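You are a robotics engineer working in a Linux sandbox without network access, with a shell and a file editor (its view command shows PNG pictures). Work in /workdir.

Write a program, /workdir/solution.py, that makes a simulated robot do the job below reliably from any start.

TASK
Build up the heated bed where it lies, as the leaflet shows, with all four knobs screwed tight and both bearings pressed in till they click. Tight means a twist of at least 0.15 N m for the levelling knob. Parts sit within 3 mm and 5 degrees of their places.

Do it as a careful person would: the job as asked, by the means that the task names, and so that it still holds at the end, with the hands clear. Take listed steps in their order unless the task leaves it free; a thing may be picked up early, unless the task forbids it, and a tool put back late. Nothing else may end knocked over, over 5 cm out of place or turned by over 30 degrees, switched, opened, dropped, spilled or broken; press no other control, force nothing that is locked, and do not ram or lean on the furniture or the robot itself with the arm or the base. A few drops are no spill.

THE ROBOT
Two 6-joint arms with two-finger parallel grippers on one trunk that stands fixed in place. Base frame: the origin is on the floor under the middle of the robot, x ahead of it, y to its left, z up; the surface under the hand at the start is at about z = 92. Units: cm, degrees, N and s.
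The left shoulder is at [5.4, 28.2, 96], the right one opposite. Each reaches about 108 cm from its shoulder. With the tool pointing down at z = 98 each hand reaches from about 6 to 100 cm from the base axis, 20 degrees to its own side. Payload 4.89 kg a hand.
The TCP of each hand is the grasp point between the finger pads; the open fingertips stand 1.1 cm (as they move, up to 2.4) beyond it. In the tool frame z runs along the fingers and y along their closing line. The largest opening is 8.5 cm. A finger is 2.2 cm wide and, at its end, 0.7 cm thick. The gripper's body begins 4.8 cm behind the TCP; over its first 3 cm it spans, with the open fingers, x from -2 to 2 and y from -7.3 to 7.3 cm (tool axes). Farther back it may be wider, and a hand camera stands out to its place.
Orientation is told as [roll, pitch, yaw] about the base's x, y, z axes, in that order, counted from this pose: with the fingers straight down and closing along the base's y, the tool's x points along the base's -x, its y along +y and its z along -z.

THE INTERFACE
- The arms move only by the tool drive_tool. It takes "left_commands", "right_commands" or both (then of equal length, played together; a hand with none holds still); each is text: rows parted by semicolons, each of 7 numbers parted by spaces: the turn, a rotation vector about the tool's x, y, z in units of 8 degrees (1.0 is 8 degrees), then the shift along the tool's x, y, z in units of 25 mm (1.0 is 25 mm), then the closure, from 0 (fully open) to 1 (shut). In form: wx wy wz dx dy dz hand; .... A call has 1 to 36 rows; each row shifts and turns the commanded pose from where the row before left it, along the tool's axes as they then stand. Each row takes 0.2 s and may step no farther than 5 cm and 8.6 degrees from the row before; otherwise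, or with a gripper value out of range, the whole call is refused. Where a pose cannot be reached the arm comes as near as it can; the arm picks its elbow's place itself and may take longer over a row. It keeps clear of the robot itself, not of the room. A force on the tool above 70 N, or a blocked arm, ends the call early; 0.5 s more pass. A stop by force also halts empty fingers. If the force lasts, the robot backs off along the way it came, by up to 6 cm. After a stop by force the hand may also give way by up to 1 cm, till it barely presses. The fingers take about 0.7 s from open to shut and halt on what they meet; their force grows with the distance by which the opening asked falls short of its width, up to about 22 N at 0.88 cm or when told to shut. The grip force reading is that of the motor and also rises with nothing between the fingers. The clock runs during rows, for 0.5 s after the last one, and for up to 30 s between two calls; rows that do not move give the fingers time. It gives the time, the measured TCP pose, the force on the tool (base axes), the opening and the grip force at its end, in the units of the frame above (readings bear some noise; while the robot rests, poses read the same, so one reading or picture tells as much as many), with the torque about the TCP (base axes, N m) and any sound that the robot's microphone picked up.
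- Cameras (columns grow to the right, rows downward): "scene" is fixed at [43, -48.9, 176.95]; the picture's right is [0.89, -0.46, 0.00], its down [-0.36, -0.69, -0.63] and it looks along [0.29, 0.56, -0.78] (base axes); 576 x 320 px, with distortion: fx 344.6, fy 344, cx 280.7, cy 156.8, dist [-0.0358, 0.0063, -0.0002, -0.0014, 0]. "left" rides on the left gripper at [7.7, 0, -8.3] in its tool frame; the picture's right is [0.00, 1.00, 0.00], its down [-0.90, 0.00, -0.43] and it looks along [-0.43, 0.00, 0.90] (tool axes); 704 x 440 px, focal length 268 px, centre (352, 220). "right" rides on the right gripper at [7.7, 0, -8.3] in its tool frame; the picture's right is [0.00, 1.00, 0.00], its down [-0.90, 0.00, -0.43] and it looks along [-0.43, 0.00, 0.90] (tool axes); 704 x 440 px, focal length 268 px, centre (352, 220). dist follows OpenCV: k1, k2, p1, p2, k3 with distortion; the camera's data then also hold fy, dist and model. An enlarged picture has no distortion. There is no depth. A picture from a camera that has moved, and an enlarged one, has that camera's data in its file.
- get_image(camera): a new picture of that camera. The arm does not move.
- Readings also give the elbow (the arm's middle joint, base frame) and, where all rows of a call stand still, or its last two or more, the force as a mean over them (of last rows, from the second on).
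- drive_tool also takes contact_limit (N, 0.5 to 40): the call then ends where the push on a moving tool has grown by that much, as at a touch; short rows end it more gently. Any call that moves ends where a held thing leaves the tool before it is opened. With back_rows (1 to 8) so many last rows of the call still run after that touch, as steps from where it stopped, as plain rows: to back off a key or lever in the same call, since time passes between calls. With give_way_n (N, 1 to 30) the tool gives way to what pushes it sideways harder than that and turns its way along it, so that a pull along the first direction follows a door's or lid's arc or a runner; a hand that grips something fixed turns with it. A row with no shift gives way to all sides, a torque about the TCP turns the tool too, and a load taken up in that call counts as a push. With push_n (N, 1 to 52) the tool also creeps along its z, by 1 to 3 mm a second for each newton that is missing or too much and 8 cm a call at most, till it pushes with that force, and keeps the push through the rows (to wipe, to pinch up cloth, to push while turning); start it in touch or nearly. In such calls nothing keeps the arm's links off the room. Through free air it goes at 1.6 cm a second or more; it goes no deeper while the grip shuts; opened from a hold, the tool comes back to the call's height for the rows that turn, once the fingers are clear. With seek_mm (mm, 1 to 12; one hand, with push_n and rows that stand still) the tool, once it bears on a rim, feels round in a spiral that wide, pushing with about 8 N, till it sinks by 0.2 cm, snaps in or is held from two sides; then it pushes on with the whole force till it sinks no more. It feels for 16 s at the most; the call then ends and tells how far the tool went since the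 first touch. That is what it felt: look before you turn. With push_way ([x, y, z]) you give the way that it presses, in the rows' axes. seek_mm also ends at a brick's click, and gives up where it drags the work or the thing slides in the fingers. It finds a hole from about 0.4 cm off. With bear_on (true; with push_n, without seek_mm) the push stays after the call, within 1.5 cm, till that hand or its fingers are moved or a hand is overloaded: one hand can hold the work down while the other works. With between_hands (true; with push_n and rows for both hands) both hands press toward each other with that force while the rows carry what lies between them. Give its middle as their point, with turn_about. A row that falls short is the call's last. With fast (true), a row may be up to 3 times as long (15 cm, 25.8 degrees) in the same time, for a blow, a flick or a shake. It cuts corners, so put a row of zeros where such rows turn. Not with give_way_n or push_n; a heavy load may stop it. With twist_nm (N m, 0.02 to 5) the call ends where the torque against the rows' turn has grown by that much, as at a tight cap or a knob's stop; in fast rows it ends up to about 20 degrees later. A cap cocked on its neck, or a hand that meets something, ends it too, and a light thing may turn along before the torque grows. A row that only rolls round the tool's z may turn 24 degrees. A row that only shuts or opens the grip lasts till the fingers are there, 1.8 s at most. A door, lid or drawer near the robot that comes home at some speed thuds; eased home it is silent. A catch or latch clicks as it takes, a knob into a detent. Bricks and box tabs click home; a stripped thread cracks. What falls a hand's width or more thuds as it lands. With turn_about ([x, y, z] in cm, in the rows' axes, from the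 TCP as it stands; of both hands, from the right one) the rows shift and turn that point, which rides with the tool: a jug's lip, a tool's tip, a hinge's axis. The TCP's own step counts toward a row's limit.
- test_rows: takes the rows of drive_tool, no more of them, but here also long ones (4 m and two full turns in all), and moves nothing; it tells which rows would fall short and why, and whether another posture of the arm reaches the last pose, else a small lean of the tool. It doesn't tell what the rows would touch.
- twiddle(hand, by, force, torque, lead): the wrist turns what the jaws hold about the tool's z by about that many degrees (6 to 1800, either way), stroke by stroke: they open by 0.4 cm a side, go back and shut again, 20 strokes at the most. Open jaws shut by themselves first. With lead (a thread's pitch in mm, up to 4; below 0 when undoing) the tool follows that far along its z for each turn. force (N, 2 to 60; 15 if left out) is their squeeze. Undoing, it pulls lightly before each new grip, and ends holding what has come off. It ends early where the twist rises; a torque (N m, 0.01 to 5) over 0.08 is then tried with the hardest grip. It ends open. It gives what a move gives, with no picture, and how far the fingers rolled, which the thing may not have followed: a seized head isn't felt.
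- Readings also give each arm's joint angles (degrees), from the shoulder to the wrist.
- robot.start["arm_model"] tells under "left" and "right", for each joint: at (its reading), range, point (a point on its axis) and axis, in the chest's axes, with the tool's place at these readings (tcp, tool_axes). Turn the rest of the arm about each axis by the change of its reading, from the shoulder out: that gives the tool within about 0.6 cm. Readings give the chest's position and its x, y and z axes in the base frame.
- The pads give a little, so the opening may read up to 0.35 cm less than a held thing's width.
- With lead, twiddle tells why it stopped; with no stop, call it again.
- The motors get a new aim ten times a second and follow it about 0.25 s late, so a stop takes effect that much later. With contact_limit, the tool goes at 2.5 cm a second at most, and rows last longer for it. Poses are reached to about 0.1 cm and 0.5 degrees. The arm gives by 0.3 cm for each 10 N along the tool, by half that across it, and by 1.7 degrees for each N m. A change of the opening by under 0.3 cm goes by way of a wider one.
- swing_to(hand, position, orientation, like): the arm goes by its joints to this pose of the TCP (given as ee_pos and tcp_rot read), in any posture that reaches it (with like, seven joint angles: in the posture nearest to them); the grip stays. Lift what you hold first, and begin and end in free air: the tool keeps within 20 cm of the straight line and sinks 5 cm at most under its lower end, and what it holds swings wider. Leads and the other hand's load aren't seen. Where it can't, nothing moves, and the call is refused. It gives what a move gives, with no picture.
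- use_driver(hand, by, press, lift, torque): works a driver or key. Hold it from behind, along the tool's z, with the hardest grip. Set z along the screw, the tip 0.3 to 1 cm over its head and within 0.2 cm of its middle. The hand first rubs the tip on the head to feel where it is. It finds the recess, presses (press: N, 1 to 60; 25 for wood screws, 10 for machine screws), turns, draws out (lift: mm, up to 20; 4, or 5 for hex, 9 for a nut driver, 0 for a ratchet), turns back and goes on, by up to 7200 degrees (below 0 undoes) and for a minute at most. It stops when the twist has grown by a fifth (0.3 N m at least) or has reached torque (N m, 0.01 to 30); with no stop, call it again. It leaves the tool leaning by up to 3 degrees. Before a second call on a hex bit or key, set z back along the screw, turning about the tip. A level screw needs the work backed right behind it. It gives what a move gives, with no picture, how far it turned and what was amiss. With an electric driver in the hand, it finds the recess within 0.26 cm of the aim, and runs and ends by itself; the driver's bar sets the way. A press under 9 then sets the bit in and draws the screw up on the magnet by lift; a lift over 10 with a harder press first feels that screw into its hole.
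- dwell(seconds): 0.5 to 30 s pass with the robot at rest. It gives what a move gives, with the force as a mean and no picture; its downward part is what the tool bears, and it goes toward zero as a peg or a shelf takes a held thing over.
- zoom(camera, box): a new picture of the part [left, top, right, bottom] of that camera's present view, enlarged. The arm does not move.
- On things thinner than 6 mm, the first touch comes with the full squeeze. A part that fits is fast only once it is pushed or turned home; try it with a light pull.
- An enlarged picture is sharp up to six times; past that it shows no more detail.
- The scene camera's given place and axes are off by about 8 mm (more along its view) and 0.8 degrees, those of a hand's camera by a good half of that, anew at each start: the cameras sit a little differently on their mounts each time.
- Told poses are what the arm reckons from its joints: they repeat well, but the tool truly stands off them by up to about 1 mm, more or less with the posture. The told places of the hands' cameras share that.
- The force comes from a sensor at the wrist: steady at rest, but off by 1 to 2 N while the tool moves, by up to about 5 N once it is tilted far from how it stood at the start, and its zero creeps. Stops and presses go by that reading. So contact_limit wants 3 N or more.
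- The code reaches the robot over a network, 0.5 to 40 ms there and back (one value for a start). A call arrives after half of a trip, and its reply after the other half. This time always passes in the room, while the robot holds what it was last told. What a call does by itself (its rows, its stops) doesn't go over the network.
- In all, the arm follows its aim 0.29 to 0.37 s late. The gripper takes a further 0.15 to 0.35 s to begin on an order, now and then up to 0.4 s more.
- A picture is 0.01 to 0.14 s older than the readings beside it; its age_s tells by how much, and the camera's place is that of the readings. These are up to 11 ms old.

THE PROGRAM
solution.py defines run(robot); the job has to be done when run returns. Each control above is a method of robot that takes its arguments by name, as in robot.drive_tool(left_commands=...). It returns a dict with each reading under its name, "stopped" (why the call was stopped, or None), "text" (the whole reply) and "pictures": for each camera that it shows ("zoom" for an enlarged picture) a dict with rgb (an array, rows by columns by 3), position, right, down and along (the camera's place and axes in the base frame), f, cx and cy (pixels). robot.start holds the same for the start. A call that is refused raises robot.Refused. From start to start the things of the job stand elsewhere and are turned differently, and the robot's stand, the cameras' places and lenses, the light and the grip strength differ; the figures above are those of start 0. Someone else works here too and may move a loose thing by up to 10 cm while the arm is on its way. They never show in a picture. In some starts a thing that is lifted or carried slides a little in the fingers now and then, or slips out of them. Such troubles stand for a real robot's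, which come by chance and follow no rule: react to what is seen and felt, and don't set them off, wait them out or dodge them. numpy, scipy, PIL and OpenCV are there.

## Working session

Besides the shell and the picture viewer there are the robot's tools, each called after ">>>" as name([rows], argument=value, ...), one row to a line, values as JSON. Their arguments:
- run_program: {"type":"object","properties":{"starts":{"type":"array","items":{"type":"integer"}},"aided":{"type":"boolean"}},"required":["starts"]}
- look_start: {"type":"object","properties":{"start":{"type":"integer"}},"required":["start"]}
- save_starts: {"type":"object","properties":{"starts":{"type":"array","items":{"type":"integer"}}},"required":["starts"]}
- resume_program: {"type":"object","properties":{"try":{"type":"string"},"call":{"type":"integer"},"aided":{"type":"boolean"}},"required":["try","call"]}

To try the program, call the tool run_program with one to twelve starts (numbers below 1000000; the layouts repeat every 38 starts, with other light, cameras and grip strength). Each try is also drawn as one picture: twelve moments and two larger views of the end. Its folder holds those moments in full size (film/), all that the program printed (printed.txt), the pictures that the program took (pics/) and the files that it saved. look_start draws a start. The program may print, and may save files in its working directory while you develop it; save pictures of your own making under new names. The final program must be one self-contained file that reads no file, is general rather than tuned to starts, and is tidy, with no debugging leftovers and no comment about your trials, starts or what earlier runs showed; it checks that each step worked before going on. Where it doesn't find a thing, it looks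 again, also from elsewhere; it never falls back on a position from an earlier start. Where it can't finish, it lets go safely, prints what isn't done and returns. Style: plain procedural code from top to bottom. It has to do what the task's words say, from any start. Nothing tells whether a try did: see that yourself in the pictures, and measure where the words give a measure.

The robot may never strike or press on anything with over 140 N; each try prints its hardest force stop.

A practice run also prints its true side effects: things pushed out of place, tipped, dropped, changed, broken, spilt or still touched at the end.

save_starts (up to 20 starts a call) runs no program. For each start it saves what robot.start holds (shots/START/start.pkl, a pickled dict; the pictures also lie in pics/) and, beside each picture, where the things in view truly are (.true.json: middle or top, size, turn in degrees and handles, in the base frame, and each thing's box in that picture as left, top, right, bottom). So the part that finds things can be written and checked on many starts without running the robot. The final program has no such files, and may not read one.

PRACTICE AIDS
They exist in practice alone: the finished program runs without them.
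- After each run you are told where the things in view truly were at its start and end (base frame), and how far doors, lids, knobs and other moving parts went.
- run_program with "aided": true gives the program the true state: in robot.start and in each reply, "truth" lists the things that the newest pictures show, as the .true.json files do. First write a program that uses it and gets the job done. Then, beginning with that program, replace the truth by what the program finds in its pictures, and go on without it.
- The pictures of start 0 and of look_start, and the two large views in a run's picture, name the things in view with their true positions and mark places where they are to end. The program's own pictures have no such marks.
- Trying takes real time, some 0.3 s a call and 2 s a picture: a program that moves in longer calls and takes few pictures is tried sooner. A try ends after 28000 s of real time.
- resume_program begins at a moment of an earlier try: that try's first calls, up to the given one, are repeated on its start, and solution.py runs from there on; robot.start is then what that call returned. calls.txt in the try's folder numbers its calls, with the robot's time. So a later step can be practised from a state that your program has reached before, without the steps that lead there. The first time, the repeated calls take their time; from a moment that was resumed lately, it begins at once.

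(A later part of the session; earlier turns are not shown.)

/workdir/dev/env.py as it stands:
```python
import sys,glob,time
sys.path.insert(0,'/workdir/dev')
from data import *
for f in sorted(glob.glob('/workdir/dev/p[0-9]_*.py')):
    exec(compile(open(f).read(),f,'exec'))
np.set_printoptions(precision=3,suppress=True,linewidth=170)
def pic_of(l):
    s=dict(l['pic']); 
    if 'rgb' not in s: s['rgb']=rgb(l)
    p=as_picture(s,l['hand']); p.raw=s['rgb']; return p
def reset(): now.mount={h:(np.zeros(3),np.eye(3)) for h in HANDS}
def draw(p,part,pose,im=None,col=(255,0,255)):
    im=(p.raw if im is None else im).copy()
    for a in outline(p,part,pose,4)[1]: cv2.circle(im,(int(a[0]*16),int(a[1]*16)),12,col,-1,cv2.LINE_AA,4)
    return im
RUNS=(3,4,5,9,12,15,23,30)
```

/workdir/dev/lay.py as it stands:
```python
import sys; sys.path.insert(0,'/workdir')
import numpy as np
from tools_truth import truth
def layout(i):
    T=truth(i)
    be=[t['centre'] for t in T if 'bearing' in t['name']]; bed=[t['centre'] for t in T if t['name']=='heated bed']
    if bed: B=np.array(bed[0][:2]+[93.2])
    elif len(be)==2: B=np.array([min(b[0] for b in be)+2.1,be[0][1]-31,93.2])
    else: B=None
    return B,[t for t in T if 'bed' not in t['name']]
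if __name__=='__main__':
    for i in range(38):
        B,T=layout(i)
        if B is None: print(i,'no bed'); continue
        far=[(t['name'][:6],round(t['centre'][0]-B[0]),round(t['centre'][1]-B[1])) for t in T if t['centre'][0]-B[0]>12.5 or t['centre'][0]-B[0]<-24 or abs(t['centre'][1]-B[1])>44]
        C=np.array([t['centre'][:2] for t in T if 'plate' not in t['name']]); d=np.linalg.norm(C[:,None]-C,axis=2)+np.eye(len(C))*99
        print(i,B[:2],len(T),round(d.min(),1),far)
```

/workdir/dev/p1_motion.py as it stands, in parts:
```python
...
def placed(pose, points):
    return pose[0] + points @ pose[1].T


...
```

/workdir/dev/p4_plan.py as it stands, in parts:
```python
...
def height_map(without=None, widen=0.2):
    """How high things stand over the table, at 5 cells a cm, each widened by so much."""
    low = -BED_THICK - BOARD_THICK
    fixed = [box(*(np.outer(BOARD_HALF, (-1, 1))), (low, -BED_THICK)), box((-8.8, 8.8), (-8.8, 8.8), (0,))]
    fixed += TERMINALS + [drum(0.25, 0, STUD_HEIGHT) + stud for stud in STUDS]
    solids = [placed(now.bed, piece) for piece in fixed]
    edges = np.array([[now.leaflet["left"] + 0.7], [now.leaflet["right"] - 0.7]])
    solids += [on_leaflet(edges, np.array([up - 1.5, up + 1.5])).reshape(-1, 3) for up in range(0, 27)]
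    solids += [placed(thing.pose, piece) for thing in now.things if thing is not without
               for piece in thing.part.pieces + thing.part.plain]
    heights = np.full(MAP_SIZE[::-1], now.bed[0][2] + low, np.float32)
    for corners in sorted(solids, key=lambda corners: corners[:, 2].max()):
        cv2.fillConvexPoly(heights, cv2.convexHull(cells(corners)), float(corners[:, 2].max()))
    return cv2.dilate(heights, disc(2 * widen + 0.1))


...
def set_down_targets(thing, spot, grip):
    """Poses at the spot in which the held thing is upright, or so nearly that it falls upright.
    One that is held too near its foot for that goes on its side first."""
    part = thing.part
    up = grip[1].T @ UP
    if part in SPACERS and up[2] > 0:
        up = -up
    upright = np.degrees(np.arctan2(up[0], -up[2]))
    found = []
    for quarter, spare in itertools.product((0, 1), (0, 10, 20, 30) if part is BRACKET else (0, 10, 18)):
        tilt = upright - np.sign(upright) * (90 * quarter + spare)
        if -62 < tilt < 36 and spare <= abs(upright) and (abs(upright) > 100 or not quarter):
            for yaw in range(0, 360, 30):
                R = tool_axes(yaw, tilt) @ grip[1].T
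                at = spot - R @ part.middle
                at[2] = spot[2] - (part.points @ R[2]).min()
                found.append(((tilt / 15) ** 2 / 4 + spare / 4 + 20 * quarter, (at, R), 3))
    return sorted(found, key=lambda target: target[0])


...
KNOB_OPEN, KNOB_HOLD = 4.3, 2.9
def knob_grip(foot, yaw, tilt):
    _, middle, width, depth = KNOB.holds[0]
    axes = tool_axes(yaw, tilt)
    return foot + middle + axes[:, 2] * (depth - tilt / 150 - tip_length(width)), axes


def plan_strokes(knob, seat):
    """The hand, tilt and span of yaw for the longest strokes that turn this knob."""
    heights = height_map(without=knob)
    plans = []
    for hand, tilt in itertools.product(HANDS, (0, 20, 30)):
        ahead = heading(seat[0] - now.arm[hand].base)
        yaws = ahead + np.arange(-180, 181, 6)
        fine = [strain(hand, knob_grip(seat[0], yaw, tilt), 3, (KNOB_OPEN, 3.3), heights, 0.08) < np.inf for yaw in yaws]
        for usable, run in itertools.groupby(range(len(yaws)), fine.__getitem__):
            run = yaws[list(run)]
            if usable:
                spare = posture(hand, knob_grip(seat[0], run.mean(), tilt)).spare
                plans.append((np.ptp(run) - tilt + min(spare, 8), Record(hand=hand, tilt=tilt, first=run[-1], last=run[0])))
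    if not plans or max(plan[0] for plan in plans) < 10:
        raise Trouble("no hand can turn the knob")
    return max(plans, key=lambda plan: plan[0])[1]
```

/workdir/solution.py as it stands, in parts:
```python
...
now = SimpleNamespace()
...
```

```bash
cd /workdir; python - <<'E'
s=open('dev/p4_plan.py').read()
s=s.replace("np.arctan2(up[0], -up[2])","np.arctan2(-up[0], -up[2])")
s=s.replace('''    solids += [placed(thing.pose, piece) for thing in now.things if thing is not without
               for piece in thing.part.pieces + thing.part.plain]
''','''    mating = CLIPS if without and without.part is BEARING else []
    solids += [placed(thing.pose, piece) for thing in now.things if thing is not without
               for piece in thing.part.pieces + thing.part.plain if not any(piece is clip for clip in mating)]
''')
s=s.replace("knob_grip(seat[0], yaw, tilt), 3, (KNOB_OPEN","knob_grip(seat[0], yaw, tilt), 0, (KNOB_OPEN")
open('dev/p4_plan.py','w').write(s)
E
timeout 570 python dev/t_plan.py
```

```text
0 ca:L0(3.0) sh:R25(4.1) lo:R0(0.2) L0(0.5) R25(3.8) ca:L0(0.0) le:L0(0.1)[l0:330] L0(0.1)[l0:324] L0(0.1)[l0:330] R15(1.3)[l0:330] li:L0(0.0) L0(0.0)  2/1s
1 ca:~L20(2.3)L-20(5.8) sh:R20(3.3) lo:L0(0.0) R0(0.0) R10(1.4) ca:L10(1.4) le:R0(0.1)[r0:330] R10(0.8)[l0:330] R15(1.4)[l30:84] R25(3.8)[r30:84] li:L0(0.6) L15(2.3)  5/2s
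2 ca:~R0(0.7)L15(3.9) sh:R25(4.5) lo:L0(0.0) R0(0.0) R15(2.1) ca:L0(0.8) le:R0(0.1)[r0:330] R10(0.9)[l0:330] R15(2.2)[l30:84] L30(4.9)[l20:78] li:L0(0.0) L10(1.4)  5/2s
3 ca:~L20>-60/10(11.6)L0(1.4) sh:L0(0.6) lo:L0(0.0) R0(0.0) R0(0.2) ca:L0>-4/0(0.2) le:R0(0.1)[r0:330] L0(0.1)[l0:330] R0(0.3)[r0:330] R10(0.8)[l0:330] li:L0(0.0) L0(0.0)  2/1s
4 ca:L20(4.0) sh:R15(2.6) lo:R0(0.0) R10(0.7) ~R25>-55/10(11.4)L0(0.0) ca:R0(1.7) le:~L10>-28/0(2.3)R0(0.1)[l0:330] R0(0.1)[r0:330] R10(0.8)[r20:78] ~R-10>8/0(2.1)L15(2.2)[r30:84] li:L10(1.4) L20(3.4)  4/1s
5 ca:~L0>21/0(1.0)L10(2.2) sh:R10(0.9) lo:R0(0.0) R0(0.0) R0(0.1) ca:L0(1.1) le:R0(0.1)[l0:330] R0(0.1)[l0:330] R0(0.2)[r0:330] R10(0.9)[r20:108] li:L0(0.1) L10(1.7)  1/0s
6 ca:L10(1.4) sh:R15(1.6) lo:R0(0.0) R0(0.0) R10(0.7) ca:L0(0.1) le:R0(0.1)[l0:330] R0(0.1)[r0:330] R10(0.8)[r0:330] R15(1.7)[l0:330] li:L0(0.0) L10(1.4)  2/1s
7 ca:L0(2.5) sh:R20(3.1) lo:L0(0.0) ~R20>-60/10(10.2)R0(0.0) R0(0.0) ca:L0(0.1) le:R0(0.1)[l0:324] R0(0.1)[l0:330] R0(0.1)[r0:330] R0(0.3)[l0:330] li:L0(0.1) L0(0.4)  2/1s
8 ca:L15(4.7) sh:L10(1.6) lo:L0(0.0) R0(0.0) R15(1.9) ca:L10(2.2) le:R0(0.1)[r0:330] R10(0.8)[l0:330] R15(1.4)[l30:84] R25(3.8)[r30:84] li:L0(0.7) L15(2.3)  4/1s
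9 ca:~L20>-60/10(11.7)L10(3.6) sh:L10(0.8) lo:L15(2.0) ~L20>-60/10(10.2)R0(0.0) R10(0.7) ca:L0(0.5) le:R0(0.1)[l0:330] R0(0.1)[r0:330] R10(0.8)[r0:330] R15(1.7)[l0:330] li:L0(0.0) L10(1.4)  5/2s
10 ca:~L0(0.0)~L0(0.0)~L0(0.0)FAIL sh:L15(1.6) lo:L0(0.0) L0(0.0) R15(2.1) ca:L0(1.1) le:~R10>-23/0(1.7)R0(0.1)[r0:330] R10(0.9)[l0:330] L10(0.8)[l20:78] R20(2.7)[l30:84] li:L0(0.0) L10(1.4)  4/1s
11 ca:L0(0.0) sh:L0(0.1) lo:L0(0.0) R0(0.0) R0(0.0) ca:L0(0.1) le:R0(0.1)[l0:324] R0(0.1)[r0:330] R0(0.1)[l0:330] R0(0.1)[l0:324] li:L0(0.1) L0(0.1)  1/0s
12 ca:L0(0.3) sh:~R20(3.6)L0(0.0) lo:L10(1.2) L0(0.0) L10(1.2) ca:L0(0.7) le:L0(0.1)[l0:324] ~R10>-5/0(1.4)L0(0.1)[l0:330] R0(0.3)[r0:330] R20(3.2)[l0:330] li:L0(0.0) L0(0.0)  2/0s
13 ca:L0(0.4) sh:R20(3.0) lo:L0(0.0) FAIL R0(0.0) ca:L0(0.1) le:R10(0.8)[l0:330] R0(0.1)[r0:330] R0(0.1)[r0:330] R10(0.8)[l0:330] li:L0(0.0) L0(0.1)  1/0s
14 ca:L0(2.6) sh:L0(0.4) lo:L0(0.0) L0(0.0) R0(0.5) ca:L0>-2/0(0.7) le:L0(0.1)[l0:330] R0(0.1)[r0:330] R0(0.3)[r0:330] R10(1.4)[l0:330] li:L0(0.0) L0(0.0)  1/0s
15 ca:L10(2.4) sh:L10(0.8) lo:R0(0.0) R0(0.0) FAIL ca:L0(0.7) le:~L10>-25/0(1.8)L0(0.1)[l0:324] L0(0.1)[l0:330] ~R0>-13/0(0.3)R0(0.1)[r0:330] ~R-20>25/0(3.6)R0(0.1)[r0:330] li:L0(0.0) L0(0.0)  2/0s
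16 ca:L10(3.2) sh:L10(1.3) lo:L0(0.0) R0(0.0) R10(0.7) ca:L0(0.1) le:R0(0.1)[l0:330] R0(0.1)[r0:330] R25(4.5)[l0:330] R10(0.8)[r0:330] li:L0(0.0) L10(1.4)  2/0s
17 ca:~L20>-60/10(11.7)L0(2.3) sh:L0(0.0) lo:R0(0.0) R20(3.4) R0(0.0) ca:L0(0.1) le:~R10>-29/0(2.3)R0(0.1)[l0:330] R0(0.1)[r0:330] R0(0.1)[r0:330] R10(0.8)[l0:330] li:L0(0.0) L0(0.1)  3/1s
18 ca:R0(0.5) sh:R0(0.0) lo:L0(0.0) L0(0.0) R0(0.0) ca:L0(0.1) le:L0(0.1)[r0:330] ~R10>-23/0(1.7)L0(0.1)[l0:324] R0(0.1)[l0:324] R0(0.1)[l0:330] li:L0(0.1) L0(0.1)  1/0s
19 ca:L0(1.1) sh:L0(0.1) lo:R0(0.0) R0(0.0) R0(0.0) ca:L0(0.1) le:L0(0.1)[l0:324] R0(0.1)[l0:330] R15(1.7)[r0:330] R0(0.3)[l0:330] li:L0(0.1) L0(0.4)  1/0s
20 ca:L0(2.6) sh:L0(0.3) lo:L0(0.0) R0(0.0) R10(0.7) ca:L0(0.0) le:~L10>-28/0(2.3)L0(0.1)[l0:324] L0(0.1)[l0:330] L0(0.1)[r0:330] R0(0.1)[r0:330] li:L0(0.0) L0(0.0)  1/0s
21 ca:~L10(1.0)L-10(4.0) sh:L10(0.8) lo:L0(0.0) R0(0.0) R10(0.7) ca:L0(0.1) le:R0(0.1)[l0:330] L0(0.1)[r0:330] ~R10>-8/0(1.5)L10(0.8)[l0:330] R10(1.3)[r0:330] li:L0(0.0) L10(1.4)  2/1s
22 ca:L25(4.6) sh:L20(2.5) lo:~R20>-60/10(10.3)R0(0.0) R0(0.0) R10(0.7) ca:L10(2.3) le:R0(0.8)[l0:330] R15(1.3)[r0:330] R10(0.8)[r20:78] ~R10>-27/0(2.2)L20(2.3)[r30:84] li:L10(1.4) L20(3.4)  5/2s
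23 ca:~L0>-17/0(0.3)R10(2.9) sh:R10(0.8) lo:R0(0.6) ~R20>-60/10(10.1)L0(0.0) R0(0.0) ca:L0(0.1) le:L0(0.1)[l0:324] ~R10>-8/0(1.5)R0(0.1)[r0:330] R0(0.1)[r0:330] R10(0.8)[l0:324] li:L0(0.0) L0(0.0)  2/1s
24 ca:L0(2.8) sh:L0(0.0) lo:R0(0.0) R0(0.2) ~R20>-60/10(10.1)L0(0.0) ca:L0(0.0) le:L0(0.1)[l0:330] L0(0.1)[r0:330] ~R0>29/10(4.1)L0(0.1)[r0:330] R10(0.8)[l0:330] li:L0(0.0) L0(0.0)  2/0s
25 ca:L0(1.9) sh:L0(0.0) lo:R0(0.0) L0(0.7) R10(1.4) ca:L0(0.1) le:R0(0.1)[l0:330] L10(0.8)[l0:330] R10(0.8)[l0:324] L10(0.8)[l0:330] li:L0(0.0) L0(0.0)  2/1s
26 ca:L10(1.4) sh:L10(0.8) lo:R0(0.0) R0(0.0) R30(5.9) ca:L0(0.0) le:R0(0.1)[l0:330] R0(0.1)[r0:330] R10(0.8)[r0:330] R15(1.7)[l0:330] li:L0(0.0) L10(1.4)  2/1s
27 ca:R10(2.7) sh:R10(1.3) lo:R0(0.0) R0(0.0) ~R20>-60/10(11.3)L0(0.0) ca:L0(0.1) le:R0(0.1)[l0:330] R0(0.1)[r0:330] R0(0.1)[r0:330] R10(0.8)[l0:330] li:L0(0.0) L0(0.1)  2/1s
28 ca:R10(2.8) sh:L0(0.0) lo:~R20>-60/10(10.2)L0(0.0) R0(0.0) R0(0.0) ca:L0(0.5) le:R0(0.1)[r0:330] R0(0.1)[r0:330] R0(0.1)[l0:324] ~R-10>6/0(2.1)L0(0.1)[l0:324] li:L0(0.0) L0(0.0)  2/1s
29 ca:L0(0.4) sh:L0(0.0) lo:L0(0.0) L0(0.0) L10(0.7) ca:L0(0.8) le:~L10>-30/0(2.4)L0(0.1)[l0:330] R15(1.3)[l0:324] R0(0.1)[l0:330] R15(1.3)[l0:330] li:L0(0.0) L0(0.0)  2/0s
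30 ca:L10(1.4) sh:~R25>-55/10(9.9)L10(0.7) lo:L0(0.0) L0(0.0) R25(4.2) ca:L0(0.0) le:L0(0.1)[l0:324] L0(0.1)[l0:330] R30(4.6)[l20:96] ~R20(2.7)L10(0.8)[l0:330] li:L0(0.0) L0(0.5)  5/2s
31 ca:L10(1.5) sh:R15(1.6) lo:L0(0.0) R0(0.0) R10(0.7) ca:L0(0.6) le:R0(0.1)[l0:330] R0(0.1)[r0:330] ~R-10>23/0(2.3)R10(0.8)[r0:330] R15(1.7)[l0:330] li:L0(0.0) L10(1.4)  3/1s
32 ca:L0(0.9) sh:L0(0.0) lo:L0(0.0) L0(0.0) R0(0.0) ca:L0(0.5) le:R0(0.1)[r0:330] R15(1.6)[r0:330] R0(0.1)[l0:324] ~R-20>19/0(3.0)L0(0.1)[l0:324] li:L0(0.0) L0(0.0)  1/0s
33 ca:L0(0.0) sh:L0(0.0) lo:R0(0.0) R0(0.0) R0(0.0) ca:L0(0.0) le:L0(0.1)[l0:324] L0(0.1)[r0:330] R0(0.1)[l0:330] R0(0.1)[l0:324] li:L0(0.0) L0(0.0)  1/0s
34 ca:L10(1.5) sh:L10(0.7) lo:L0(0.0) R0(0.7) ~R20>-60/10(11.0)R10(0.7) ca:L0(0.0) le:L0(0.1)[r0:330] R0(0.6)[r0:330] R10(0.8)[l20:108] L15(1.6)[l0:330] li:L0(0.0) L0(0.2)  3/1s
35 ca:L0(3.6) sh:R20(3.2) lo:L0(0.0) R20(3.0) R0(0.0) ca:L0(0.0) le:L0(0.1)[r0:330] L0(0.1)[r0:330] R10(0.8)[l20:108] L15(1.9)[l0:330] li:L0(0.0) L0(0.2)  3/1s
36 ca:L0(0.2) sh:L0(0.0) lo:L0(0.2) R0(0.0) R0(0.0) ca:L0(0.0) le:L0(0.1)[l0:324] R0(0.1)[r0:330] L0(0.1)[l0:324] R15(2.0)[l0:330] li:L0(0.0) L0(0.0)  1/0s
37 ca:L10(1.7) sh:R15(1.6) lo:R0(0.0) R0(0.0) R10(0.7) ca:L0(0.1) le:~R10>-6/0(1.4)L0(0.1)[l0:330] R0(0.1)[r0:330] ~R10>29/18(7.1)R10(0.8)[r0:330] ~R-10>24/0(2.3)L10(0.8)[l0:330] li:L0(0.0) L10(1.4)  3/1s
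```

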